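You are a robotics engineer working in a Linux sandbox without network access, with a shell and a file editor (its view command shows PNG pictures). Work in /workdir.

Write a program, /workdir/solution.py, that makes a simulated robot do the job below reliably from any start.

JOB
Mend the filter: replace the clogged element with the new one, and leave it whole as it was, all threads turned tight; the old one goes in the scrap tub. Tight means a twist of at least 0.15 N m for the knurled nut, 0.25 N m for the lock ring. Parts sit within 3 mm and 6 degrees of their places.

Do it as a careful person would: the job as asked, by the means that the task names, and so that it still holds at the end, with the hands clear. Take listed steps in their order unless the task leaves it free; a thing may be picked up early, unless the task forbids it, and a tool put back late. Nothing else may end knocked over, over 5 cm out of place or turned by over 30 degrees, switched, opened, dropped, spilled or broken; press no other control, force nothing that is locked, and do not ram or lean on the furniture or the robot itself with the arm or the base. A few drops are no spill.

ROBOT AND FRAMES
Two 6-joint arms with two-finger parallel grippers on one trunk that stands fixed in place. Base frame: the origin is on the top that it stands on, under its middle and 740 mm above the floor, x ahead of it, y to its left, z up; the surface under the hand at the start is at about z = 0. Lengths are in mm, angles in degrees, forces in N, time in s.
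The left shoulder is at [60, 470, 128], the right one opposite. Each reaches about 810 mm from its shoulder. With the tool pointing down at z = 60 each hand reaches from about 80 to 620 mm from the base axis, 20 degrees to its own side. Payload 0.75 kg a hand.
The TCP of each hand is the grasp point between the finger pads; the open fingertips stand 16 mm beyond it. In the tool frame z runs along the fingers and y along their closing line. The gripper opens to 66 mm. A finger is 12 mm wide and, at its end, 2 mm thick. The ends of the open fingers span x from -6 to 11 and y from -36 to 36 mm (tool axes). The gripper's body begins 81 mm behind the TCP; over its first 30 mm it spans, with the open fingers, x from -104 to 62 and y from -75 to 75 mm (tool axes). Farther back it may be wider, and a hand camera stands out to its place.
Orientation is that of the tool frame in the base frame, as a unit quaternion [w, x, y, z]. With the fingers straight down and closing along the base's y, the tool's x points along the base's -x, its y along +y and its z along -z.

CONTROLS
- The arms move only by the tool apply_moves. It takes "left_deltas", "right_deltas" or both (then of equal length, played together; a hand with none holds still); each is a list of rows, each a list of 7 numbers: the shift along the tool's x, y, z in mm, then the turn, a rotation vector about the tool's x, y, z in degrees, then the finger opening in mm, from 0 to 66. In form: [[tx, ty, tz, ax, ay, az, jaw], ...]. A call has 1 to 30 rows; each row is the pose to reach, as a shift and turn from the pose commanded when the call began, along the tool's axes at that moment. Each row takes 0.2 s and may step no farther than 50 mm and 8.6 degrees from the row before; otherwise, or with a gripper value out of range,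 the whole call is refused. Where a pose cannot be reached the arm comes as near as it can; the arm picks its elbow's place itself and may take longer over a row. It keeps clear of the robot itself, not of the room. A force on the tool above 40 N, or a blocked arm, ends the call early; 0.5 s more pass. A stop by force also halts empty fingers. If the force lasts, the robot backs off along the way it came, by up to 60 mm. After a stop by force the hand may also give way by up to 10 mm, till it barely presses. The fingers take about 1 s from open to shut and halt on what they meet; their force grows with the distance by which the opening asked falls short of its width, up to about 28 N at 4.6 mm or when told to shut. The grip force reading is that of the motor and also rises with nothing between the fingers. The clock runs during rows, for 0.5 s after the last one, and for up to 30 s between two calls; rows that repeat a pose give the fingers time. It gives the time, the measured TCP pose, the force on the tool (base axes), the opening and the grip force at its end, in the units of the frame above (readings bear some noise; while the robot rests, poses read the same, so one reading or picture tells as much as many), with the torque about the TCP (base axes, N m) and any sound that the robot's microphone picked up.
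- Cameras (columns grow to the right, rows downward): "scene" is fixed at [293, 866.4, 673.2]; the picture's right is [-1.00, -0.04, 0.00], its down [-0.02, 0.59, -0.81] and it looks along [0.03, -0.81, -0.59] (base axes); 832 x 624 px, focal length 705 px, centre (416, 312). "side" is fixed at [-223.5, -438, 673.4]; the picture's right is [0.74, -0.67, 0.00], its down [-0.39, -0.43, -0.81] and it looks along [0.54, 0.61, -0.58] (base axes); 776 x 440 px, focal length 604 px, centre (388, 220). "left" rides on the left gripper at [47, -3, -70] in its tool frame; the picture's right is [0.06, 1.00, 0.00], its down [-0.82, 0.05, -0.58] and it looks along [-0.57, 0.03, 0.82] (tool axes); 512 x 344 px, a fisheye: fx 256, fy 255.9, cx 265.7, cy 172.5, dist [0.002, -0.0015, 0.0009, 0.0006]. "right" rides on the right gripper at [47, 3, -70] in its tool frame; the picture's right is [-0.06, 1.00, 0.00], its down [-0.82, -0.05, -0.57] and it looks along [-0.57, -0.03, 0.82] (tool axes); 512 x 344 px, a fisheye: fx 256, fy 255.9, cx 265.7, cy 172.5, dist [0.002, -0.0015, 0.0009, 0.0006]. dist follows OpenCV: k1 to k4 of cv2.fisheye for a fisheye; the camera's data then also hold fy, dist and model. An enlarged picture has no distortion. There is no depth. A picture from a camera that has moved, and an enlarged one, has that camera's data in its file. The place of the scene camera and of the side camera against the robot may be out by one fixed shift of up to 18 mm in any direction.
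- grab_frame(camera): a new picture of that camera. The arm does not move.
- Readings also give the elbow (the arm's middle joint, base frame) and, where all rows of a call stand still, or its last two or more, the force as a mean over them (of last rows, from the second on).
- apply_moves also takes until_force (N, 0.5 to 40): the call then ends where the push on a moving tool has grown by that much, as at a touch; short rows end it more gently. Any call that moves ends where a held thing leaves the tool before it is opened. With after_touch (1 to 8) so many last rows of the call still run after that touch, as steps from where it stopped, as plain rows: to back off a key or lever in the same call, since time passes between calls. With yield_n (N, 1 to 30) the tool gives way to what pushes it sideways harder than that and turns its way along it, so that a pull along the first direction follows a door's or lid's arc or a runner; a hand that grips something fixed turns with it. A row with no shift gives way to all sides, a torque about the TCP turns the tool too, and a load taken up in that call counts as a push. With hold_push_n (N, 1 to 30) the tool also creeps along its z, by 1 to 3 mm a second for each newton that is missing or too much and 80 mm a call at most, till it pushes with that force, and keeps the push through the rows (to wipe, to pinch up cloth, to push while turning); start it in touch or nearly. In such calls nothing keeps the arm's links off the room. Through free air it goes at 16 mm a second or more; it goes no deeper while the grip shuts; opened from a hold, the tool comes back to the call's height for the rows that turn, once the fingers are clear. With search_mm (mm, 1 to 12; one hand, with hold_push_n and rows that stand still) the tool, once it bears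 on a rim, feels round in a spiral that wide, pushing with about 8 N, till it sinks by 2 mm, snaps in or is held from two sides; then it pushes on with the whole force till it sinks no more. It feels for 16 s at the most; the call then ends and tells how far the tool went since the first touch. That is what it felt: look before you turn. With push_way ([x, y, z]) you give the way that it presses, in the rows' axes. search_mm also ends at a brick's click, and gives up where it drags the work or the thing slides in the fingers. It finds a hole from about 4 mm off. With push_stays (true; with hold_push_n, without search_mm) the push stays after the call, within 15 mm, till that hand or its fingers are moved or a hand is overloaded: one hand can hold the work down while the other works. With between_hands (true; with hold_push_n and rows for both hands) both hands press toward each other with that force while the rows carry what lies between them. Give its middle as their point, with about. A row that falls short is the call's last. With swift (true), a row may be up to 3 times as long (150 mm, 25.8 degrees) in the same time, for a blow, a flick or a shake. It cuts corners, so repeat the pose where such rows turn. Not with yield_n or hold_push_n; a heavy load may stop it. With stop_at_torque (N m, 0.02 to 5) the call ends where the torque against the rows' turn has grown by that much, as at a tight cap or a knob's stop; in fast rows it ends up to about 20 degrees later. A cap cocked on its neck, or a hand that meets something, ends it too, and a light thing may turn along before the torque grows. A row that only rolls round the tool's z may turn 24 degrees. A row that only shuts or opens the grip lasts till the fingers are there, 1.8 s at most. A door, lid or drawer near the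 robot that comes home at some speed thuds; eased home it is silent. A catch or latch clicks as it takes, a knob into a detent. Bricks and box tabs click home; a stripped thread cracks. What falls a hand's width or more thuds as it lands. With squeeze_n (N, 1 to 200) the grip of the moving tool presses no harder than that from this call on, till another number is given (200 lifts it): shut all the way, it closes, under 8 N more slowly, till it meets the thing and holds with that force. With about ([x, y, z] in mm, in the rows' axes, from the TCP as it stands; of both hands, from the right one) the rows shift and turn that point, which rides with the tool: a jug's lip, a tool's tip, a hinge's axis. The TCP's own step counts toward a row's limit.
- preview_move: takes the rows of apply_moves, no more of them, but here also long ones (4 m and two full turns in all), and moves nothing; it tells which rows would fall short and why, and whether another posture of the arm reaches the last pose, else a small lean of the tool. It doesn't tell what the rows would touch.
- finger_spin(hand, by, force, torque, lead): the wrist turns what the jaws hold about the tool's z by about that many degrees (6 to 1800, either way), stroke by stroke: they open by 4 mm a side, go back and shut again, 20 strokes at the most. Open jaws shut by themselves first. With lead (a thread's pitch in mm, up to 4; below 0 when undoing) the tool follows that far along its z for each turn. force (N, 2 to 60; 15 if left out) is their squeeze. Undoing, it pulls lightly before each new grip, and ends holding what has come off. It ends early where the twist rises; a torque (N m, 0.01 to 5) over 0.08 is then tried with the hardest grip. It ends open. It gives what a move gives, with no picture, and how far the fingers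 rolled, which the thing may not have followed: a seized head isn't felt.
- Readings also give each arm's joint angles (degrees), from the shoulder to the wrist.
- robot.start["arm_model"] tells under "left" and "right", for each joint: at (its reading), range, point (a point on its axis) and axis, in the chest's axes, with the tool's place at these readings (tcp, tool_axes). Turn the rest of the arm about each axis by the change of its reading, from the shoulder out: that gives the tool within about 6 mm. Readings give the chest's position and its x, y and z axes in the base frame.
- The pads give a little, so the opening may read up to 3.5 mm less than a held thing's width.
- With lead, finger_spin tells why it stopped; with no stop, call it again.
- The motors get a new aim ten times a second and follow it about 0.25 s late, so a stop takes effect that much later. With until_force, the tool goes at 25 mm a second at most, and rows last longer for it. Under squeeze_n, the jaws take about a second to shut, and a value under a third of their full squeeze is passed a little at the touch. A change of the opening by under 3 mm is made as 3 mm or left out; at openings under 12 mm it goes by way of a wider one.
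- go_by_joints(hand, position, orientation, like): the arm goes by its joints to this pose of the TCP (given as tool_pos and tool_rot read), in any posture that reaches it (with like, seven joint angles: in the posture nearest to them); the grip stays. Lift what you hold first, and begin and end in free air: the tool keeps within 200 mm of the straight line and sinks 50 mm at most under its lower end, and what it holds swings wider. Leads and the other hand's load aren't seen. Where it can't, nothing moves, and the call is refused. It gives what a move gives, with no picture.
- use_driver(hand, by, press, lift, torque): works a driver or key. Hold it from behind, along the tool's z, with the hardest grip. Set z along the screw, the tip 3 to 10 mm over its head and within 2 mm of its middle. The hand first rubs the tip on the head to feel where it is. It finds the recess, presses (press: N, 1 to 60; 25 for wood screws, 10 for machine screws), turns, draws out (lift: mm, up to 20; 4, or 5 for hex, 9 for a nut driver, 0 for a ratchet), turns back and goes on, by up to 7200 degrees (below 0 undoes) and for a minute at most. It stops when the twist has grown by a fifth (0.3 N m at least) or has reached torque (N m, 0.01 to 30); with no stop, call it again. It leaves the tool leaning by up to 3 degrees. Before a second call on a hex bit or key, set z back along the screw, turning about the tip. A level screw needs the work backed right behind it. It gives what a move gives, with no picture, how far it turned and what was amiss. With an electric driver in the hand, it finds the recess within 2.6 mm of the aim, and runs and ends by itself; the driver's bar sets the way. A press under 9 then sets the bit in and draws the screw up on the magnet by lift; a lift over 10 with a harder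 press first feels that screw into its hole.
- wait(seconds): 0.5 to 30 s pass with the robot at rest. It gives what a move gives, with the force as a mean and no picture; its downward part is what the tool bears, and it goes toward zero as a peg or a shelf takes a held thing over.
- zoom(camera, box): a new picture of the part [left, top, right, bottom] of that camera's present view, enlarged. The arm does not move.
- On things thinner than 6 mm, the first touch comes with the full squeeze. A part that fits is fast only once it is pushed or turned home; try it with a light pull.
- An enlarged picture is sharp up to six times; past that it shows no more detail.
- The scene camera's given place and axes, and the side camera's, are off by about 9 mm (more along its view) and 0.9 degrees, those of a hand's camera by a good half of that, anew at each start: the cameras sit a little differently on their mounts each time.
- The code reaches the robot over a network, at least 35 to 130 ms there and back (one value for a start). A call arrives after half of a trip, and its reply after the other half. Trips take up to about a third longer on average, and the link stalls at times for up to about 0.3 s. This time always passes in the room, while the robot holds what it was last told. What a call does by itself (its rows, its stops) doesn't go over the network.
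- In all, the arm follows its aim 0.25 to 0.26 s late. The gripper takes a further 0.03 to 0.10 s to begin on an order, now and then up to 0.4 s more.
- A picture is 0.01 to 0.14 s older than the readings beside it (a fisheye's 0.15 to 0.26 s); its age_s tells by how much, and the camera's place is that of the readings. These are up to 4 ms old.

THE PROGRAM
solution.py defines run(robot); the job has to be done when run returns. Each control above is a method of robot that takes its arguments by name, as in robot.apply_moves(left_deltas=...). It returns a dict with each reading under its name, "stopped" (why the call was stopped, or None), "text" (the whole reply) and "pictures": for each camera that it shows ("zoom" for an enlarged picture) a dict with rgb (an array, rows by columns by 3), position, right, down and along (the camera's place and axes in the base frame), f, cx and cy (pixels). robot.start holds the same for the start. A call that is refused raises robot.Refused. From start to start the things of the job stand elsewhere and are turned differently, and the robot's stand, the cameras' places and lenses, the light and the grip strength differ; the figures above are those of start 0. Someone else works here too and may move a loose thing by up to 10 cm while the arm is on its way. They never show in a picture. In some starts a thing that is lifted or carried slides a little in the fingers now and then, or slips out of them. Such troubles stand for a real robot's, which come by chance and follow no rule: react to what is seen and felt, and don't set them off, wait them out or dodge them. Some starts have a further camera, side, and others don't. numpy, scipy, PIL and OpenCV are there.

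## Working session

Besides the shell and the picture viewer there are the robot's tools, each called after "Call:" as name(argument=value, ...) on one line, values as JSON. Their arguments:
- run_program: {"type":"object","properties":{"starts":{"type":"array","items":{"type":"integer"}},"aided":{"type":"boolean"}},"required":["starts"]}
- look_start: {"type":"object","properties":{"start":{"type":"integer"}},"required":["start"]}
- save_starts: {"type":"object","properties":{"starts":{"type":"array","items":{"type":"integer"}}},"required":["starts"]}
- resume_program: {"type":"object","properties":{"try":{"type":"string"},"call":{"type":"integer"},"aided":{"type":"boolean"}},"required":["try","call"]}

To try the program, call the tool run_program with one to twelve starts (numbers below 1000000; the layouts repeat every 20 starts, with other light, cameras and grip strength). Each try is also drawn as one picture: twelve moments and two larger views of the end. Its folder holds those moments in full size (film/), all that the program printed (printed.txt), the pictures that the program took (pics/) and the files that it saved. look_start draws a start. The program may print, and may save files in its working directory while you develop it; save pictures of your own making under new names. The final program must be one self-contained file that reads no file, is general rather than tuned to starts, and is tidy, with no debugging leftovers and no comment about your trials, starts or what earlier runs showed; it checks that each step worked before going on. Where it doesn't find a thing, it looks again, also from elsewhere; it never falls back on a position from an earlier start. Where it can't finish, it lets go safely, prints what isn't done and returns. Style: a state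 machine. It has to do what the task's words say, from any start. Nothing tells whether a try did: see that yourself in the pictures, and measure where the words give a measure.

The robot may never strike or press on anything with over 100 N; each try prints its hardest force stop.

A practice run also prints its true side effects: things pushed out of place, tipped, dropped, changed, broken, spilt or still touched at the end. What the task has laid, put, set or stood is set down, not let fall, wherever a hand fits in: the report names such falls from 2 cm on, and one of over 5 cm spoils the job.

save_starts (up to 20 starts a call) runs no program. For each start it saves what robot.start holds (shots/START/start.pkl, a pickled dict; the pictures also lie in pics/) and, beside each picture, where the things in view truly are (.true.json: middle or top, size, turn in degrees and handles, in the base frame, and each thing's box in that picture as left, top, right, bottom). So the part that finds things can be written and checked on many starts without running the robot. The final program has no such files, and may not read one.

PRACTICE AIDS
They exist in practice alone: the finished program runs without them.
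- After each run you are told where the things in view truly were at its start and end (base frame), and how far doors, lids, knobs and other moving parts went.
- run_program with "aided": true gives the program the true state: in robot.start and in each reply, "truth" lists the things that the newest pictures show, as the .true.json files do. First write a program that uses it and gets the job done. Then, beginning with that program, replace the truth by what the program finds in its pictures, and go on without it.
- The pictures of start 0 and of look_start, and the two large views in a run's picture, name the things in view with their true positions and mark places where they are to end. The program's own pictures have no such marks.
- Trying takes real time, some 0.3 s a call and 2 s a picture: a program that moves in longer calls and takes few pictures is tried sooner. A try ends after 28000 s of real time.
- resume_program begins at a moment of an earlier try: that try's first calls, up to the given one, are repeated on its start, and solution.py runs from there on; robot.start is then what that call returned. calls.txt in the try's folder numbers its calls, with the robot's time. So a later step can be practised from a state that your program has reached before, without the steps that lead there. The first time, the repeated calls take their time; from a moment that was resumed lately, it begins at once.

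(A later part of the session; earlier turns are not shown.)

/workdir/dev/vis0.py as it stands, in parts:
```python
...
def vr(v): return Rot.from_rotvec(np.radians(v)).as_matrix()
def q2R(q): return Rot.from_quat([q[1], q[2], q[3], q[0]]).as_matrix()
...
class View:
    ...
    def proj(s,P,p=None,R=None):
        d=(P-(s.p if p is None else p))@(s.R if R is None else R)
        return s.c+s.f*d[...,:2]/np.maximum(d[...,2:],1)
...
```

View /tmp/m.png

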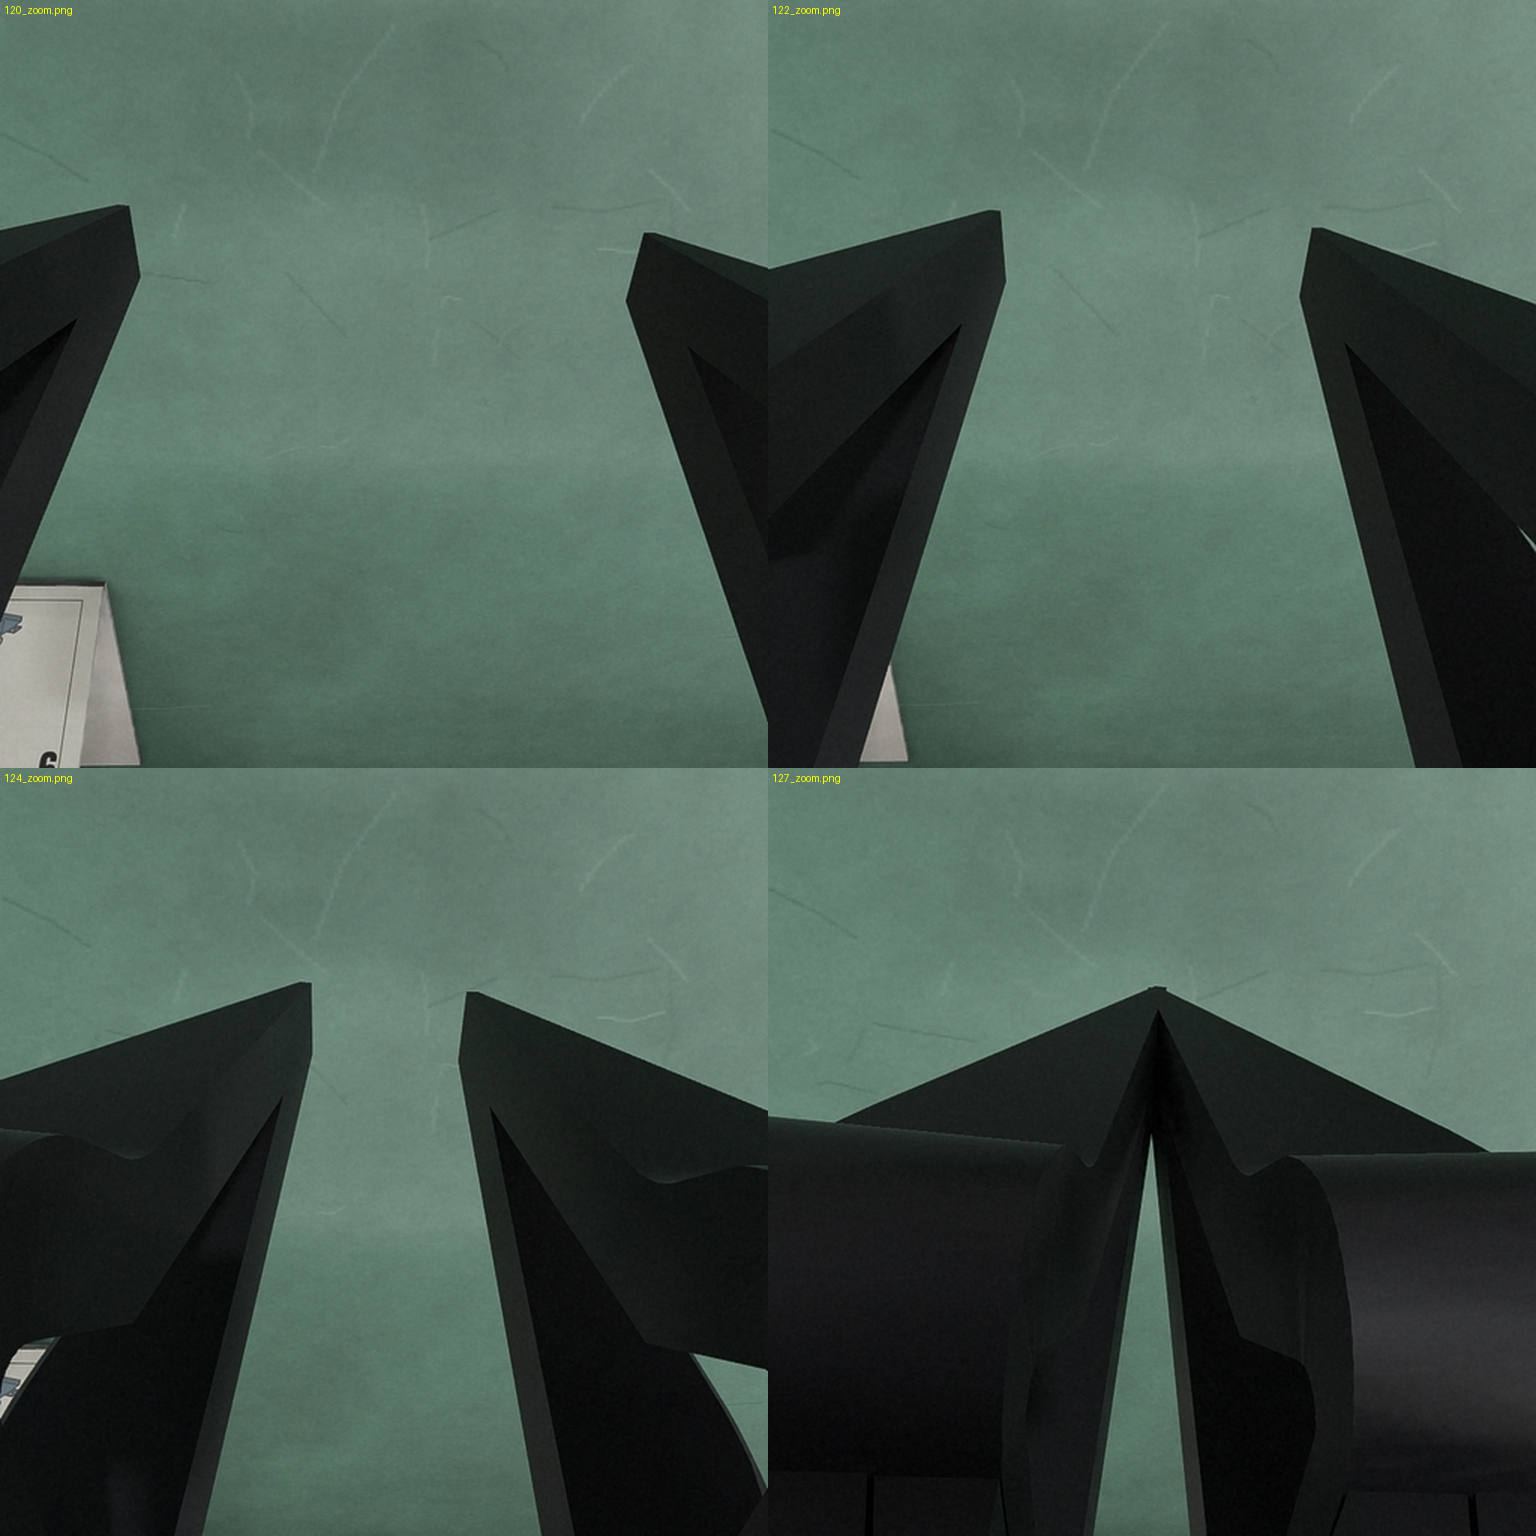

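```bash
cd /workdir; cat > dev/fing.py <<'EOF'
import sys; sys.path.insert(0,'/workdir/dev')
from vis0 import *
MOUNT={15:([0.7,-1.67,-8.75],[-0.09,-0.32,-0.16]),4:([3.39,1.14,-7.88],[-0.36,0.41,-0.25]),9:([0.64,2.17,3.22],[0.18,0.94,-0.15])}
def corners(V):
    g=V.im[...,1]; m=cv2.resize(g,None,fx=4,fy=4,interpolation=cv2.INTER_CUBIC)<0.5*(np.median(g[V.green>0])+35)
    m=cv2.morphologyEx(m.astype(np.uint8),cv2.MORPH_OPEN,np.ones((3,3)))
    cs=sorted(cv2.findContours(m,cv2.RETR_EXTERNAL,cv2.CHAIN_APPROX_NONE)[0],key=cv2.contourArea)[-2:]
    cs=sorted(cs,key=lambda c:c[:,0,0].mean()); out=[]
    for c,s in zip(cs,(1,-1)):
        c=(c[:,0]+.5)/4-.5
        A=c[np.argmax(s*c[:,0]*0.8-c[:,1])]; near=c[np.linalg.norm(c-A,axis=1)<120]
        B=near[np.argmax(near@np.array([s*1,0.12+(-0.06 if s==1 else 0.06)*-1]))]
        # outer and inner far points
        O=c[(c[:,1]<A[1]+60)]; O=O[np.argmin(np.abs(s*(A[0]-O[:,0])-65)+0.01*O[:,1])]
        I=c[np.abs(c[:,1]-(B[1]+150))<0.3]; I=I[np.argmax(s*I[:,0])]
        out.append([A,B,O,I])
    return np.array(out)
for s in (15,4,9):
    log=pickle.load(open(f'runs/005_start{s}/log.pkl','rb'))
    obs=[]
    for e in log:
        if e['kind']=='pic' and 'jaw' in e['tag'] and e['tag']!='jaw 0':
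            V=View(e['pic']); r=e['r']; R=q2R(r['left_tool_rot']); p=np.array(r['left_tool_pos'])
            cp=R.T@(V.p-p); cR=R.T@V.R
            if e['tag']=='jaw 66': print(s,'nominal',cp,cR.T.ravel().round(3))
            obs.append((V,cp+MOUNT[s][0],vr(MOUNT[s][1])@cR,r['left_finger_gap'],corners(V)))
    for k in (0,1):
        def f(y): return np.concatenate([V.proj(np.array([y[0],y[1]+sg*(gap/2+y[3]),y[2]]),cp,cR)-C[i,k] for V,cp,cR,gap,C in obs for i,sg in enumerate((-1,1))])
        r=least_squares(f,[0,0,16,0]); print('  corner',k,r.x,np.abs(r.fun).max().round(2))
    V,cp,cR,gap,C=obs[1]
    for k in (2,3):
        for i,sg in enumerate((-1,1)):
            d=cR@np.r_[(C[i,k]-V.c)/V.f,1]; print('   ray',k,sg,[ (cp+d*(sg*(gap/2+o)-cp[1])/d[1]-[0,sg*gap/2,0]) for o in (0,2,4)])
EOF
python3 dev/fing.py
```

```text
15 nominal [ 46.88  -2.99 -70.3 ] [ 0.06  1.   -0.   -0.82  0.05 -0.57 -0.57  0.04  0.82]
  corner 0 [ 9.77 -1.71 12.95  0.03] 1.14
  corner 1 [-0.32 -1.54 13.   -0.03] 1.38
   ray 2 -1 [array([ 26.06,   0.  , -31.39]), array([ 23.26,  -2.  , -25.25]), array([ 20.45,  -4.  , -19.11])]
   ray 2 1 [array([ 20.  ,   0.  , -17.18]), array([ 17.74,   2.  , -12.14]), array([15.47,  4.  , -7.1 ])]
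   ray 3 -1 [array([  1.62,   0.  , -32.13]), array([ -4.34,  -2.  , -26.09]), array([-10.3 ,  -4.  , -20.05])]
   ray 3 1 [array([ -7.5 ,   0.  , -22.27]), array([-12.01,   2.  , -17.64]), array([-16.52,   4.  , -13.02])]
4 nominal [ 47.1   -2.71 -70.39] [ 0.06  1.    0.   -0.82  0.05 -0.57 -0.57  0.04  0.82]
  corner 0 [ 9.59 -0.59 12.33  0.01] 1.81
  corner 1 [-0.4  -0.45 12.18 -0.11] 1.14
   ray 2 -1 [array([ 24.35,   0.  , -26.23]), array([ 21.5 ,  -2.  , -20.57]), array([ 18.66,  -4.  , -14.91])]
   ray 2 1 [array([ 22.56,   0.  , -22.33]), array([ 19.96,   2.  , -17.13]), array([ 17.36,   4.  , -11.93])]
   ray 3 -1 [array([ -2.21,   0.  , -28.02]), array([ -7.94,  -2.  , -22.56]), array([-13.67,  -4.  , -17.1 ])]
   ray 3 1 [array([ -4.5 ,   0.  , -25.43]), array([ -9.61,   2.  , -20.52]), array([-14.72,   4.  , -15.61])]
9 nominal [ 47.42  -2.84 -70.19] [ 0.06  1.   -0.   -0.82  0.05 -0.57 -0.57  0.04  0.82]Traceback (most recent call last):
  File "/workdir/dev/fing.py", line 26, in <module>
    obs.append((V,cp+MOUNT[s][0],vr(MOUNT[s][1])@cR,r['left_finger_gap'],corners(V)))
                                                                         ~~~~~~~^^^
  File "/workdir/dev/fing.py", line 15, in corners
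    I=c[np.abs(c[:,1]-(B[1]+150))<0.3]; I=I[np.argmax(s*I[:,0])]
                                            ~~~~~~~~~^^^^^^^^^^
    return _wrapfunc(a, 'argmax', axis=axis, out=out, **kwds)
    return bound(*args, **kwds)
ValueError: attempt to get argmax of an empty sequence
```

```bash
mkdir -p /workdir/src; cd /workdir; cat > src/a_geom.py <<'EOF'
import numpy as np
import cv2

UP = np.array([0., 0., 1.])
DOWN = np.diag([-1., 1., -1.])


# ---------------------------------------------------------------- geometry

def turn(vec):
    """Rotation matrix of a rotation vector in degrees."""
    return cv2.Rodrigues(np.radians(np.asarray(vec, float)))[0]


def turn_of(R):
    """Rotation vector, in degrees, of a rotation matrix."""
    w = np.array([R[2, 1] - R[1, 2], R[0, 2] - R[2, 0], R[1, 0] - R[0, 1]]) / 2
    s, c = np.linalg.norm(w), (np.trace(R) - 1) / 2
    if s < 1e-6 and c < 0:
        return np.degrees(cv2.Rodrigues(R)[0].ravel())
    return np.degrees(w * np.arctan2(s, c) / max(s, 1e-12))


def from_quat(q):
    w, *v = np.array(q, float) / np.linalg.norm(q)
    s = np.linalg.norm(v)
    return turn(np.array(v) * np.degrees(2 * np.arctan2(s, w)) / max(s, 1e-12))


def to_quat(R):
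    v = np.radians(turn_of(R))
    a = np.linalg.norm(v)
    return [float(np.cos(a / 2)), *map(float, v * np.sin(a / 2) / max(a, 1e-12))]


def nearest_rotation(M):
    U, _, V = np.linalg.svd(M)
    return U @ V


def facing(yaw, tilt=0.):
    """Tool orientation with the fingers down, then raised by tilt toward the heading yaw."""
    return turn([0, 0, yaw]) @ turn([0, -tilt, 0]) @ DOWN


def heading(v):
    return float(np.degrees(np.arctan2(v[1], v[0])))


def along(yaw):
    return np.array([np.cos(np.radians(yaw)), np.sin(np.radians(yaw)), 0.])


def wrap(angle):
    return (angle + 180) % 360 - 180


def unit(v):
    return v / (np.linalg.norm(v, axis=-1, keepdims=True) + 1e-12)


def at(xy, z):
    return np.array([xy[0], xy[1], z], float)


def flat(v):
    """Horizontal length."""
    return float(np.hypot(v[0], v[1]))


def solve(residual, x, sigma, soft=None, centre=None, rounds=4):
    """Gauss-Newton fit with a prior of width sigma; residuals beyond soft count ever less.

    Returns the fit and its information matrix."""
    x, sigma = np.array(x, float), np.asarray(sigma, float)
    centre = np.zeros(len(x)) if centre is None else centre
    steps = np.diag(np.minimum(sigma, 1) * 0.01)
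    for _ in range(rounds):
        r = residual(x)
        J = np.array([(residual(x + d) - r) / d.sum() for d in steps]).T
        w = np.ones(len(r)) if soft is None else 1 / (1 + (r / soft) ** 2)
        H = J.T @ (J * w[:, None]) + np.diag(sigma ** -2.)
        x = x - np.linalg.solve(H, J.T @ (w * r) + (x - centre) / sigma ** 2)
    return x, H


class Chain:
    """Kinematics of one arm, from the model that the robot gives."""

    def __init__(self, model, chest):
        self.live = [k for k, a in enumerate(model['axis']) if any(a)]
        self.home = np.array(model['at'])[self.live]
        self.range = np.array(model['range'])[self.live]
        self.points = np.array(model['point'])[self.live] + chest
        self.axes = unit(np.array(model['axis'])[self.live])
        self.tcp = np.array(model['tcp']) + chest
        self.tool = nearest_rotation(np.array(model['tool_axes']).T)
        self.shoulder = self.points[1]

    def frames(self, q):
        R, t, points, axes = np.eye(3), np.zeros(3), [], []
        for point, axis, angle in zip(self.points, self.axes, q - self.home):
            points.append(R @ point + t)
            axes.append(R @ axis)
            Q = turn(axis * angle)
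            t, R = t + R @ (point - Q @ point), R @ Q
        return R @ self.tcp + t, R @ self.tool, np.array(points), np.array(axes)

    def pose(self, q):
        return self.frames(q)[:2]

    def joints(self, p, R, q):
        """Joint angles near q for the pose, or None if there are none."""
        for _ in range(40):
            p1, R1, points, axes = self.frames(q)
            e = np.r_[p - p1, 3 * turn_of(R @ R1.T)]
            if np.abs(e).max() < 0.005:
                return q
            J = np.r_[np.radians(np.cross(axes, p1 - points)).T, 3 * axes.T]
            dq = np.linalg.solve(J.T @ J + 1e-3 * np.eye(6), J.T @ e)
            q = q + dq * min(1, 20 / np.abs(dq).max())
        return None

    def weight(self, q):
        """Rough gravity torque on each joint, in N m."""
        p, R, P, A = self.frames(q)
        masses = ((0.8, 0.3 * P[1] + 0.7 * P[2], 2), (0.8, (P[2] + P[4]) / 2, 3), (0.9, p - R @ [15, 0, 105], 6))
        torque = np.zeros(6)
        for mass, c, n in masses:
            d = (c - P[:n]) * mass * 9.81e-3
            torque[:n] += d[:, 0] * A[:n, 1] - d[:, 1] * A[:n, 0]
        return torque
EOF
cat > dev/e3.py <<'EOF'
import pickle
def run(robot):
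    ch = Chain(robot.start['arm_model']['left'], np.array(robot.start['chest position']))
    p, R = np.array([310., 130, 230]), facing(-50)
    r = robot.go_by_joints(hand='left', position=list(p), orientation=to_quat(R))
    q0 = ch.joints(p, R, np.array(r['left_joint angles'])[ch.live]); qc = q0.copy()
    out = []
    def go(qs):
        nonlocal p, R
        rows = []
        for q in qs:
            p1, R1 = ch.pose(q); rows.append([*map(float, R.T @ (p1 - p)), *map(float, turn_of(R.T @ R1)), 66])
        r = robot.apply_moves(left_deltas=rows); p, R = p1, R1
        qr = ch.joints(np.array(r['left_tool_pos']), from_quat(r['left_tool_rot']), q)
        out.append((r['time'], q - q0, qr - q0, np.array(r['left_joint angles'])[ch.live] - q0, r['left_ft_force'], r['left_moment']))
    for sg in (np.array([1, 1, 1, 1, 1, 1]), np.array([1, -1, 1, -1, -1, 1])):
        for a in [0, .3, .6, .9, 1.2, 1.5, 1.8, 1.8, 1.8, 1.8, 1.5, 1.2, .9, .6, .3, 0, -.3, -.6, -.9, -.9, -.9, -.9]:
            go([q0 + a * sg] * 3)
    for a in [2, -2, 2, -2, 0.5, -0.5]:
        go([q0 + a] * 3)
    pickle.dump(out, open('log.pkl', 'wb'))
EOF
cat src/a_geom.py dev/e3.py > solution.py
```

```text
(no output)
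```

Call:
run_program(starts=[4,15])

```text
start 4: the program crashed; ended at 56 s after 47 calls; force stops 0; side effects: none; picture: runs/006_start4/film.png
truly, at the start (base frame, mm): swirl vane middle [320.0, 50.0, 76.0], turned -90.0 degrees; new element middle [292.0, -149.0, 18.0], turned -142.0 degrees; end seal middle [320.0, 50.0, 122.0], turned -90.0 degrees; baffle disc middle [320.0, 50.0, 133.0], turned -90.0 degrees; clear filter bowl middle [320.0, 50.0, 120.0], turned -90.0 degrees; lock ring middle [320.0, 50.0, 64.0], turned -90.0 degrees; bowl guard middle [320.0, 50.0, 121.0], turned -90.0 degrees; clogged element middle [320.0, 50.0, 100.0], turned -90.0 degrees; scrap tub top [350.0, -280.0, 4.0], turned -90.0 degrees; scrap tub middle [350.0, -280.0, 23.0], turned -90.0 degrees
truly, at the end (base frame, mm): swirl vane middle [320.0, 50.0, 76.0], turned -90.0 degrees; new element middle [292.0, -149.0, 18.0], turned -142.0 degrees; end seal middle [320.0, 50.0, 122.0], turned -90.0 degrees; baffle disc middle [320.0, 50.0, 133.0], turned -90.0 degrees; clear filter bowl middle [320.0, 50.0, 120.0], turned -90.0 degrees; lock ring middle [320.0, 50.0, 64.0], turned -90.0 degrees; bowl guard middle [320.0, 50.0, 121.0], turned -90.0 degrees; clogged element middle [320.0, 50.0, 100.0], turned -90.0 degrees; scrap tub top [350.0, -280.0, 4.0], turned -90.0 degrees; scrap tub middle [350.0, -280.0, 23.0], turned -90.0 degrees; leaflet middle [669.0, -45.0, 133.0], turned -77.0 degrees
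Traceback (most recent call last):
  File "solution.py", line 152, in run
    go([q0 + a] * 3)
    ~~^^^^^^^^^^^^^^
  File "solution.py", line 145, in go
    r = robot.apply_moves(left_deltas=rows); p, R = p1, R1
Refused: row 1 steps farther than a row can; nothing moved

start 15: the program crashed; ended at 57 s after 47 calls; force stops 0; side effects: none; picture: runs/006_start15/film.png
truly, at the start (base frame, mm): swirl vane middle [320.0, 150.0, 76.0], turned -90.0 degrees; new element middle [486.0, 180.0, 18.0], turned -153.0 degrees; clear filter bowl middle [320.0, 150.0, 120.0], turned -90.0 degrees; knurled nut middle [320.0, 150.0, 145.0], turned -90.0 degrees; lock ring middle [320.0, 150.0, 64.0], turned -90.0 degrees; bowl guard middle [320.0, 150.0, 121.0], turned -90.0 degrees; clogged element middle [320.0, 150.0, 100.0], turned -90.0 degrees; scrap tub top [350.0, -180.0, 4.0], turned -90.0 degrees; leaflet middle [625.0, 76.0, 133.0], turned -91.0 degrees; scrap tub middle [350.0, -180.0, 23.0], turned -90.0 degrees
truly, at the end (base frame, mm): swirl vane middle [320.0, 150.0, 76.0], turned -90.0 degrees; new element middle [486.0, 180.0, 18.0], turned -153.0 degrees; clear filter bowl middle [320.0, 150.0, 120.0], turned -90.0 degrees; knurled nut middle [320.0, 150.0, 145.0], turned -90.0 degrees; lock ring middle [320.0, 150.0, 64.0], turned -90.0 degrees; bowl guard middle [320.0, 150.0, 121.0], turned -90.0 degrees; clogged element middle [320.0, 150.0, 100.0], turned -90.0 degrees; scrap tub top [350.0, -180.0, 4.0], turned -90.0 degrees; leaflet middle [625.0, 76.0, 133.0], turned -91.0 degrees; scrap tub middle [350.0, -180.0, 23.0], turned -90.0 degrees
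Traceback (most recent call last):
  File "solution.py", line 152, in run
    go([q0 + a] * 3)
    ~~^^^^^^^^^^^^^^
  File "solution.py", line 145, in go
    r = robot.apply_moves(left_deltas=rows); p, R = p1, R1
Refused: row 1 steps farther than a row can; nothing moved
```

```bash
cd /workdir; sed -i 's/for a in \[2, -2, 2, -2, 0.5, -0.5\]:/for a in [1, -1, 1, -1, 0.5, -0.5]:/' dev/e3.py; cat src/a_geom.py dev/e3.py > solution.py
```

```text
(no output)
```

Call:
run_program(starts=[4], aided=true)

```text
start 4: the program ran to its end; ended at 62 s after 51 calls; force stops 0; side effects: none; picture: runs/007_start4/film.png
truly, at the start (base frame, mm): swirl vane middle [320.0, 50.0, 76.0], turned -90.0 degrees; new element middle [292.0, -149.0, 18.0], turned -142.0 degrees; end seal middle [320.0, 50.0, 122.0], turned -90.0 degrees; baffle disc middle [320.0, 50.0, 133.0], turned -90.0 degrees; clear filter bowl middle [320.0, 50.0, 120.0], turned -90.0 degrees; lock ring middle [320.0, 50.0, 64.0], turned -90.0 degrees; bowl guard middle [320.0, 50.0, 121.0], turned -90.0 degrees; clogged element middle [320.0, 50.0, 100.0], turned -90.0 degrees; scrap tub top [350.0, -280.0, 4.0], turned -90.0 degrees; scrap tub middle [350.0, -280.0, 23.0], turned -90.0 degrees
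truly, at the end (base frame, mm): swirl vane middle [320.0, 50.0, 76.0], turned -90.0 degrees; new element middle [292.0, -149.0, 18.0], turned -142.0 degrees; end seal middle [320.0, 50.0, 122.0], turned -90.0 degrees; baffle disc middle [320.0, 50.0, 133.0], turned -90.0 degrees; clear filter bowl middle [320.0, 50.0, 120.0], turned -90.0 degrees; lock ring middle [320.0, 50.0, 64.0], turned -90.0 degrees; bowl guard middle [320.0, 50.0, 121.0], turned -90.0 degrees; clogged element middle [320.0, 50.0, 100.0], turned -90.0 degrees; scrap tub top [350.0, -280.0, 4.0], turned -90.0 degrees; scrap tub middle [350.0, -280.0, 23.0], turned -90.0 degrees; leaflet middle [669.0, -45.0, 133.0], turned -77.0 degrees
```

```bash
cd /workdir; python3 -c "
import pickle,numpy as np
np.set_printoptions(precision=2,suppress=True,linewidth=200,sign=' ',floatmode='fixed')
for t,c,r,j,F,M in pickle.load(open('runs/007_start4/log.pkl','rb')): print(f'{t:5.1f} {c[0]:5.1f} {c[1]:5.1f}',r,r-c,np.round(j-r,1))
"
```

```text
  3.0   0.0   0.0 [-0.14  0.50  0.75  0.05  0.28 -0.19] [-0.14  0.50  0.75  0.05  0.28 -0.19] [-0.00 -0.10  0.20  0.00 -0.20 -0.00]
  4.2   0.3   0.3 [ 0.08  0.68  0.87  0.07  0.24  0.03] [-0.22  0.38  0.57 -0.23 -0.06 -0.27] [-0.10  0.10 -0.00  0.00  0.10  0.00]
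  5.4   0.6   0.6 [ 0.19  0.90  0.88  0.61  0.50  0.32] [-0.41  0.30  0.28  0.01 -0.10 -0.28] [ 0.00  0.00  0.10 -0.10 -0.00  0.00]
  6.6   0.9   0.9 [ 0.51  1.12  1.50  0.99  0.76  0.76] [-0.39  0.22  0.60  0.09 -0.14 -0.14] [ 0.00  0.00  0.00  0.00 -0.10  0.00]
  7.8   1.2   1.2 [ 0.96  1.54  1.56  0.98  0.95  0.80] [-0.24  0.34  0.36 -0.22 -0.25 -0.40] [ 0.10 -0.00  0.10  0.00 -0.10  0.10]
  9.0   1.5   1.5 [ 1.19  1.89  1.67  1.52  1.39  1.17] [-0.31  0.39  0.17  0.02 -0.11 -0.33] [ 0.00  0.00 -0.00 -0.00  0.10  0.00]
 10.2   1.8   1.8 [ 1.42  2.15  2.21  1.82  1.74  1.51] [-0.38  0.35  0.41  0.02 -0.06 -0.29] [ 0.00 -0.00  0.00 -0.00 -0.00 -0.00]
 11.4   1.8   1.8 [ 1.42  2.22  2.16  1.88  1.82  1.52] [-0.38  0.42  0.36  0.08  0.02 -0.28] [ 0.00  0.00  0.10 -0.10 -0.10 -0.00]
 12.6   1.8   1.8 [ 1.43  2.21  2.20  1.88  1.80  1.53] [-0.37  0.41  0.40  0.08 -0.00 -0.27] [-0.00  0.00  0.10 -0.10 -0.10  0.00]
 13.8   1.8   1.8 [ 1.44  2.20  2.25  1.88  1.75  1.54] [-0.36  0.40  0.45  0.08 -0.05 -0.26] [-0.00  0.00  0.10 -0.10 -0.10  0.00]
 15.0   1.5   1.5 [ 1.43  2.21  2.22  1.88  1.78  1.53] [-0.07  0.71  0.72  0.38  0.28  0.03] [-0.00  0.00  0.10 -0.10 -0.10  0.00]
 16.2   1.2   1.2 [ 1.42  2.22  2.15  1.33  1.35  1.49] [ 0.22  1.02  0.95  0.13  0.15  0.29] [ 0.00  0.00 -0.00 -0.00  0.00  0.10]
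 17.4   0.9   0.9 [ 1.20  2.23  1.91  1.22  0.98  1.15] [ 0.30  1.33  1.01  0.32  0.08  0.25] [ 0.00  0.00  0.00 -0.00 -0.10  0.00]
 18.6   0.6   0.6 [ 0.92  2.18  1.42  0.69  0.88  0.75] [ 0.32  1.58  0.82  0.09  0.28  0.15] [ 0.00  0.00  0.00  0.00 -0.10  0.00]
 19.8   0.3   0.3 [ 0.74  1.88  1.34  0.17  0.37  0.54] [ 0.44  1.58  1.04 -0.13  0.07  0.24] [-0.00 -0.00  0.10  0.00 -0.10  0.00]
 21.0   0.0   0.0 [ 0.31  1.58  1.17  0.11  0.07  0.00] [ 0.31  1.58  1.17  0.11  0.07  0.00] [-0.10 -0.00  0.10  0.10 -0.10 -0.00]
 22.2  -0.3  -0.3 [ 0.11  1.43  0.46 -0.29 -0.03 -0.07] [ 0.41  1.73  0.76  0.01  0.27  0.23] [ 0.00  0.00  0.10 -0.00 -0.10  0.00]
 23.4  -0.6  -0.6 [-0.10  1.08  0.39 -0.74 -0.42 -0.35] [ 0.50  1.68  0.99 -0.14  0.18  0.25] [ 0.00  0.00 -0.10  0.00  0.00  0.00]
 24.6  -0.9  -0.9 [-0.68  0.75  0.04 -0.77 -0.78 -0.78] [ 0.22  1.65  0.94  0.13  0.12  0.12] [ 0.00  0.10 -0.00  0.10  0.10 -0.10]
 25.8  -0.9  -0.9 [-0.69  0.77 -0.04 -0.77 -0.72 -0.79] [ 0.21  1.67  0.86  0.13  0.18  0.11] [-0.10 -0.00 -0.00  0.10  0.00 -0.00]
 26.9  -0.9  -0.9 [-0.77  0.82 -0.16 -0.67 -0.69 -0.86] [ 0.13  1.72  0.74  0.23  0.21  0.04] [-0.00 -0.10  0.10 -0.00 -0.00  0.00]
 28.1  -0.9  -0.9 [-0.78  0.84 -0.25 -0.67 -0.63 -0.87] [ 0.12  1.74  0.65  0.23  0.27  0.03] [ 0.00 -0.10  0.20 -0.00 -0.10  0.00]
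 29.4   0.0   0.0 [-0.37  0.76  0.06 -0.23 -0.04 -0.44] [-0.37  0.76  0.06 -0.23 -0.04 -0.44] [-0.00 -0.00  0.10 -0.10 -0.10  0.00]
 30.6   0.3  -0.3 [-0.14  0.67  0.26 -0.23 -0.15 -0.21] [-0.44  0.97 -0.04  0.07  0.15 -0.51] [ 0.10  0.10 -0.00 -0.10  0.00  0.10]
 31.7   0.6  -0.6 [ 0.40  0.71  0.88 -0.72 -0.53  0.46] [-0.20  1.31  0.28 -0.12  0.07 -0.14] [ 0.00  0.00  0.10  0.00 -0.10  0.00]
 32.9   0.9  -0.9 [ 0.41  0.70  0.89 -0.72 -0.54  0.47] [-0.49  1.60 -0.01  0.18  0.36 -0.43] [ 0.00 -0.10  0.00  0.00 -0.10 -0.00]
 34.1   1.2  -1.2 [ 0.76  0.69  0.92 -1.13 -0.57  0.75] [-0.44  1.89 -0.28  0.07  0.63 -0.45] [ 0.10 -0.10  0.10  0.00 -0.10  0.10]
 35.3   1.5  -1.5 [ 0.87  0.10  1.71 -1.11 -1.44  1.02] [-0.63  1.60  0.21  0.39  0.06 -0.48] [-0.00  0.00  0.00  0.00  0.00 -0.10]
 36.5   1.8  -1.8 [ 1.21 -0.06  1.75 -1.58 -1.44  1.34] [-0.59  1.74 -0.05  0.22  0.36 -0.46] [ 0.00 -0.00  0.10 -0.00 -0.10  0.00]
 37.7   1.8  -1.8 [ 1.22 -0.07  1.74 -1.58 -1.42  1.35] [-0.58  1.73 -0.06  0.22  0.38 -0.45] [ 0.00  0.00  0.10 -0.00 -0.10  0.10]
 38.9   1.8  -1.8 [ 1.22 -0.10  1.78 -1.58 -1.44  1.35] [-0.58  1.70 -0.02  0.22  0.36 -0.45] [ 0.00 -0.10  0.00 -0.00 -0.10  0.10]
 40.1   1.8  -1.8 [ 1.24 -0.12  1.80 -1.58 -1.42  1.37] [-0.56  1.68 -0.00  0.22  0.38 -0.43] [ 0.10 -0.00  0.00 -0.00 -0.10  0.10]
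 41.3   1.5  -1.5 [ 1.24 -0.12  1.80 -1.58 -1.42  1.37] [-0.26  1.38  0.30 -0.08  0.08 -0.13] [ 0.10 -0.00  0.10 -0.00 -0.10  0.10]
 42.5   1.2  -1.2 [ 1.32 -0.16  1.82 -1.21 -1.23  1.47] [ 0.12  1.04  0.62 -0.01 -0.03  0.27] [ 0.00 -0.00  0.10  0.00 -0.10  0.00]
 43.7   0.9  -0.9 [ 1.15 -0.21  1.89 -0.85 -1.32  1.21] [ 0.25  0.69  0.99  0.05 -0.42  0.31] [-0.00  0.00  0.00  0.00  0.00 -0.00]
 44.9   0.6  -0.6 [ 1.04 -0.18  1.63 -0.88 -0.69  1.04] [ 0.44  0.42  1.03 -0.28 -0.09  0.44] [-0.00  0.00 -0.00  0.10 -0.00 -0.10]
 46.1   0.3  -0.3 [ 0.66 -0.03  1.33 -0.46 -0.25  0.58] [ 0.36  0.27  1.03 -0.16  0.05  0.28] [-0.00 -0.00  0.10  0.10 -0.10 -0.00]
 47.3   0.0   0.0 [ 0.31  0.32  1.08 -0.05 -0.06  0.26] [ 0.31  0.32  1.08 -0.05 -0.06  0.26] [ 0.00 -0.10  0.20  0.00 -0.20  0.00]
 48.5  -0.3   0.3 [-0.02  0.48  1.01  0.41 -0.03 -0.05] [ 0.28  0.18  1.31  0.11 -0.33  0.25] [ 0.00  0.00 -0.10 -0.00  0.00 -0.10]
 49.7  -0.6   0.6 [-0.12  0.57  0.88  0.41  0.03 -0.25] [ 0.48 -0.03  1.48 -0.19 -0.57  0.35] [ 0.00 -0.00  0.10 -0.00  0.10  0.00]
 50.9  -0.9   0.9 [-0.63  1.24 -0.16  0.83  1.21 -0.78] [ 0.27  0.34  0.74 -0.07  0.31  0.12] [ 0.10 -0.00 -0.00 -0.00 -0.00  0.00]
 52.1  -0.9   0.9 [-0.65  1.29 -0.24  0.83  1.24 -0.79] [ 0.25  0.39  0.66 -0.07  0.34  0.11] [ 0.10 -0.10  0.10 -0.00 -0.10  0.10]
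 53.3  -0.9   0.9 [-0.65  1.32 -0.31  0.83  1.28 -0.79] [ 0.25  0.42  0.59 -0.07  0.38  0.11] [ 0.10 -0.10  0.10 -0.00 -0.10  0.10]
 54.5  -0.9   0.9 [-0.67  1.35 -0.37  0.83  1.31 -0.81] [ 0.23  0.45  0.53 -0.07  0.41  0.09] [-0.00 -0.00  0.10 -0.00 -0.10  0.10]
 55.7   1.0   1.0 [ 0.81  1.28  1.53  0.82  1.20  0.65] [-0.19  0.28  0.53 -0.18  0.20 -0.35] [ 0.00  0.10  0.00 -0.00 -0.00  0.00]
 56.9  -1.0  -1.0 [-0.87  0.66 -0.41 -0.82 -0.33 -0.98] [ 0.13  1.66  0.59  0.18  0.67  0.02] [-0.00 -0.00  0.00  0.00  0.00  0.00]
 58.0   1.0   1.0 [ 1.01  1.36  0.95  0.86  1.03  1.11] [ 0.01  0.36 -0.05 -0.14  0.03  0.11] [ 0.00 -0.00 -0.00 -0.10 -0.00 -0.00]
 59.2  -1.0  -1.0 [-0.67  0.94 -0.82 -0.78 -0.36 -0.52] [ 0.33  1.94  0.18  0.22  0.64  0.48] [-0.00 -0.00  0.10 -0.00 -0.00 -0.00]
 60.4   0.5   0.5 [ 0.36  0.98  0.26  0.29  0.70  0.58] [-0.14  0.48 -0.24 -0.21  0.20  0.08] [-0.00 -0.00  0.10  0.00 -0.00 -0.00]
 61.6  -0.5  -0.5 [-0.24  0.90  0.37 -0.49 -0.49 -0.17] [ 0.26  1.40  0.87  0.01  0.01  0.33] [-0.00  0.00 -0.00 -0.00  0.10 -0.10]
```

```bash
cd /workdir; cat > dev/e4.py <<'EOF'
import pickle
def run(robot):
    ch = Chain(robot.start['arm_model']['left'], np.array(robot.start['chest position']))
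    p, R = np.array([310., 130, 240]), facing(-50)
    r = robot.go_by_joints(hand='left', position=list(p), orientation=to_quat(R))
    q0 = ch.joints(p, R, np.array(r['left_joint angles'])[ch.live]); p0=p.copy(); R0=R.copy()
    out = []; rng=np.random.default_rng(0)
    def go(qs,tag):
        nonlocal p, R
        rows = []
        for q in qs:
            p1, R1 = ch.pose(q); rows.append([*map(float, R.T @ (p1 - p)), *map(float, turn_of(R.T @ R1)), 66])
        r = robot.apply_moves(left_deltas=rows); p, R = p1, R1
        qr = ch.joints(np.array(r['left_tool_pos']), from_quat(r['left_tool_rot']), q)
        out.append((tag, qr - q, np.array(r['left_tool_pos'])-p1))
    db=np.array([.35,.7,.55,.2,.35,.35])
    for k in range(8):
        go([q0+a for a in np.linspace(0,-1.5,3)]+[q0-1.5]*2+[q0+a for a in np.linspace(-1.5,0,6)]+[q0]*2,'ramp')
    for k in range(8):
        o=rng.uniform(-.5,.5,6)
        go([q0+o+a*db*np.array([1,1,-1,1,1,1]) for a in [2,2,-1.8,-1.8,1.6,1.6,-1.4,-1.4,1.2,1.2,-1,-1,.8,.8,-.6,-.6,0,0]],'dither2')
    for k in range(8):
        o=rng.uniform(-.5,.5,6)
        go([q0+o+a*db*np.array([1,1,-1,1,1,1]) for a in [2.5,-2.3,2.1,-1.9,1.7,-1.5,1.3,-1.1,.9,-.7,0,0]],'dither1')
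    for k in range(8):
        o=rng.uniform(-.5,.5,6)
        go([q0+o+a*db*np.array([1,1,-1,1,1,1]) for a in [1.2,-1.2]*8+[0,0]],'flat')
    for k in range(8):
        o=rng.uniform(-3,3,3)*[1,1,0]
        go([ch.joints(p0+o+[0,0,z],R0,q0) for z in [10,20,30,30,25,20,15,10,5,0,0,0]],'down')
    for k in range(8):
        o=rng.uniform(-3,3,3)*[1,1,0]; u=along(-50)*1+along(40)*1+UP*-1
        go([ch.joints(p0+o-u*z,R0,q0) for z in [5,10,15,15,12,9,6,3,0,0,0]],'slant')
    pickle.dump(out, open('log.pkl', 'wb'))
EOF
cat src/a_geom.py dev/e4.py > solution.py
```

```text
(no output)
```

Call:
run_program(starts=[4], aided=true)

```text
start 4: the program ran to its end; ended at 165 s after 49 calls; force stops 0; side effects: none; picture: runs/008_start4/film.png
truly, at the start (base frame, mm): swirl vane middle [320.0, 50.0, 76.0], turned -90.0 degrees; new element middle [292.0, -149.0, 18.0], turned -142.0 degrees; end seal middle [320.0, 50.0, 122.0], turned -90.0 degrees; baffle disc middle [320.0, 50.0, 133.0], turned -90.0 degrees; clear filter bowl middle [320.0, 50.0, 120.0], turned -90.0 degrees; lock ring middle [320.0, 50.0, 64.0], turned -90.0 degrees; bowl guard middle [320.0, 50.0, 121.0], turned -90.0 degrees; clogged element middle [320.0, 50.0, 100.0], turned -90.0 degrees; scrap tub top [350.0, -280.0, 4.0], turned -90.0 degrees; scrap tub middle [350.0, -280.0, 23.0], turned -90.0 degrees
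truly, at the end (base frame, mm): swirl vane middle [320.0, 50.0, 76.0], turned -90.0 degrees; new element middle [292.0, -149.0, 18.0], turned -142.0 degrees; end seal middle [320.0, 50.0, 122.0], turned -90.0 degrees; baffle disc middle [320.0, 50.0, 133.0], turned -90.0 degrees; clear filter bowl middle [320.0, 50.0, 120.0], turned -90.0 degrees; lock ring middle [320.0, 50.0, 64.0], turned -90.0 degrees; bowl guard middle [320.0, 50.0, 121.0], turned -90.0 degrees; clogged element middle [320.0, 50.0, 100.0], turned -90.0 degrees; scrap tub top [350.0, -280.0, 4.0], turned -90.0 degrees; scrap tub middle [350.0, -280.0, 23.0], turned -90.0 degrees; leaflet middle [669.0, -45.0, 133.0], turned -77.0 degrees
```

```bash
cd /workdir; python3 -c "
import pickle,numpy as np
np.set_printoptions(precision=2,suppress=True,linewidth=200,sign=' ',floatmode='fixed')
for t,e,p in pickle.load(open('runs/008_start4/log.pkl','rb')): print(t.ljust(8),e,p)
"
```

```text
ramp     [-0.23  0.28  0.49  0.02 -0.26 -0.39] [ 1.30  1.00 -4.60]
ramp     [-0.11  0.34  0.38  0.07 -0.11 -0.16] [ 0.40  0.40 -4.50]
ramp     [-0.11  0.39  0.16 -0.29 -0.13 -0.04] [ 1.90  0.50 -3.70]
ramp     [-0.17  0.05  0.86 -0.19 -0.54  0.12] [ 1.20  1.60 -4.80]
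ramp     [-0.10  0.58 -0.01 -0.28  0.11  0.08] [ 1.80  0.40 -4.20]
ramp     [-0.25  0.28  0.29 -0.09 -0.26 -0.31] [ 2.10  0.80 -3.60]
ramp     [-0.36  0.15  0.66 -0.19 -0.44 -0.18] [ 2.60  2.10 -4.50]
ramp     [-0.23  0.21  0.37 -0.09 -0.27 -0.04] [ 1.80  1.00 -3.50]
dither2  [-0.08  1.12  0.22 -0.04  0.24 -0.21] [ 0.99 -0.17 -9.39]
dither2  [ 0.07  0.74  0.85  0.05 -0.09  0.05] [-1.09  0.32 -9.80]
dither2  [-0.04  1.18  0.08  0.08  0.06  0.19] [ 1.09 -1.42 -9.04]
dither2  [ 0.12  0.95  0.43 -0.10  0.04  0.03] [-0.20 -0.65 -9.23]
dither2  [ 0.04  0.90  0.52  0.01  0.09 -0.16] [-0.39  0.00 -9.28]
dither2  [-0.11  0.72  0.88  0.12 -0.30  0.14] [ 0.20  0.38 -9.92]
dither2  [-0.06  1.11  0.39  0.06 -0.14 -0.11] [  0.89  -0.89 -10.19]
dither2  [-0.03  0.80  0.62  0.22  0.23 -0.05] [-1.11  0.57 -9.07]
dither1  [ 0.06  0.95  0.65 -0.12  0.08  0.00] [ -0.38   0.42 -10.28]
dither1  [ 0.03  0.90  0.58  0.09 -0.10 -0.07] [-0.18 -0.59 -9.64]
dither1  [ 0.06  0.94  0.44  0.04 -0.01  0.00] [-0.10 -0.82 -9.27]
dither1  [ 0.03  0.82  0.75  0.06  0.26 -0.27] [-1.35  1.11 -9.85]
dither1  [ 0.03  1.31  0.39  0.07  0.09 -0.07] [  0.17  -0.95 -11.65]
dither1  [ 0.02  0.92  0.78 -0.12 -0.04  0.12] [ -0.09   0.58 -10.75]
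dither1  [-0.04  1.10  0.61  0.15  0.00  0.00] [ -0.10  -0.24 -11.28]
dither1  [-0.01  0.97  0.75  0.04 -0.04 -0.06] [ -0.22   0.22 -10.98]
flat     [ 0.02  0.92  0.74  0.10 -0.26 -0.23] [ -0.27  -0.52 -10.60]
flat     [ 0.01  1.01  0.60 -0.08 -0.15 -0.18] [  0.50  -0.33 -10.59]
flat     [-0.00  1.02  0.81 -0.03  0.08 -0.33] [ -0.44   0.78 -11.61]
flat     [ 0.00  1.21  0.40  0.01  0.19  0.19] [  0.15  -0.33 -10.90]
flat     [ 0.11  0.97  0.70 -0.00 -0.04  0.01] [ -0.75  -0.29 -10.79]
flat     [-0.04  1.05  0.53 -0.05  0.18  0.22] [  0.27   0.35 -10.48]
flat     [ 0.02  0.94  0.66 -0.06 -0.38  0.13] [  0.72  -0.83 -10.36]
flat     [ 0.01  1.14  0.50 -0.07  0.03  0.16] [  0.45  -0.33 -10.99]
down     [ 0.28  1.42  0.28 -0.04 -0.11 -0.04] [ -0.24  -2.86 -11.90]
down     [ 0.27  1.38  0.20  0.00 -0.15 -0.04] [ -0.14  -3.19 -11.30]
down     [-0.26  1.61  0.29  0.07 -0.11 -0.46] [  2.84  -0.99 -13.40]
down     [ 0.12  1.36 -0.07  0.00  0.15 -0.08] [ 0.58 -2.34 -9.70]
down     [ 0.25  1.29  0.11 -0.05 -0.07  0.08] [  0.04  -2.86 -10.20]
down     [-0.24  1.42  0.53  0.07 -0.16 -0.44] [  2.14  -0.38 -13.20]
down     [ 0.29  1.53  0.23  0.01 -0.06 -0.02] [ -0.33  -3.16 -12.40]
down     [-0.17  1.37  0.49  0.01 -0.17 -0.37] [  1.95  -0.62 -12.70]
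slant    [ 0.38  0.26  0.91  0.04 -0.14  0.23] [-3.39 -0.36 -6.60]
slant    [ 0.23  0.13  1.26 -0.01 -0.21  0.07] [-2.97  1.20 -7.50]
slant    [ 0.37  0.11  1.11 -0.06 -0.13  0.21] [-3.58  0.63 -6.50]
slant    [ 0.32  0.16  1.05 -0.02 -0.03  0.00] [-3.45  0.85 -6.60]
slant    [ 0.33  0.27  1.28 -0.05 -0.21  0.02] [-3.36  0.72 -8.60]
slant    [ 0.42  0.45  0.67 -0.05  0.21  0.10] [-3.42 -0.19 -6.80]
slant    [ 0.31  0.46  0.58 -0.02 -0.12  0.15] [-2.07 -0.96 -6.40]
slant    [ 0.40  0.43  0.81  0.01  0.19  0.25] [-3.77  0.04 -7.40]
```

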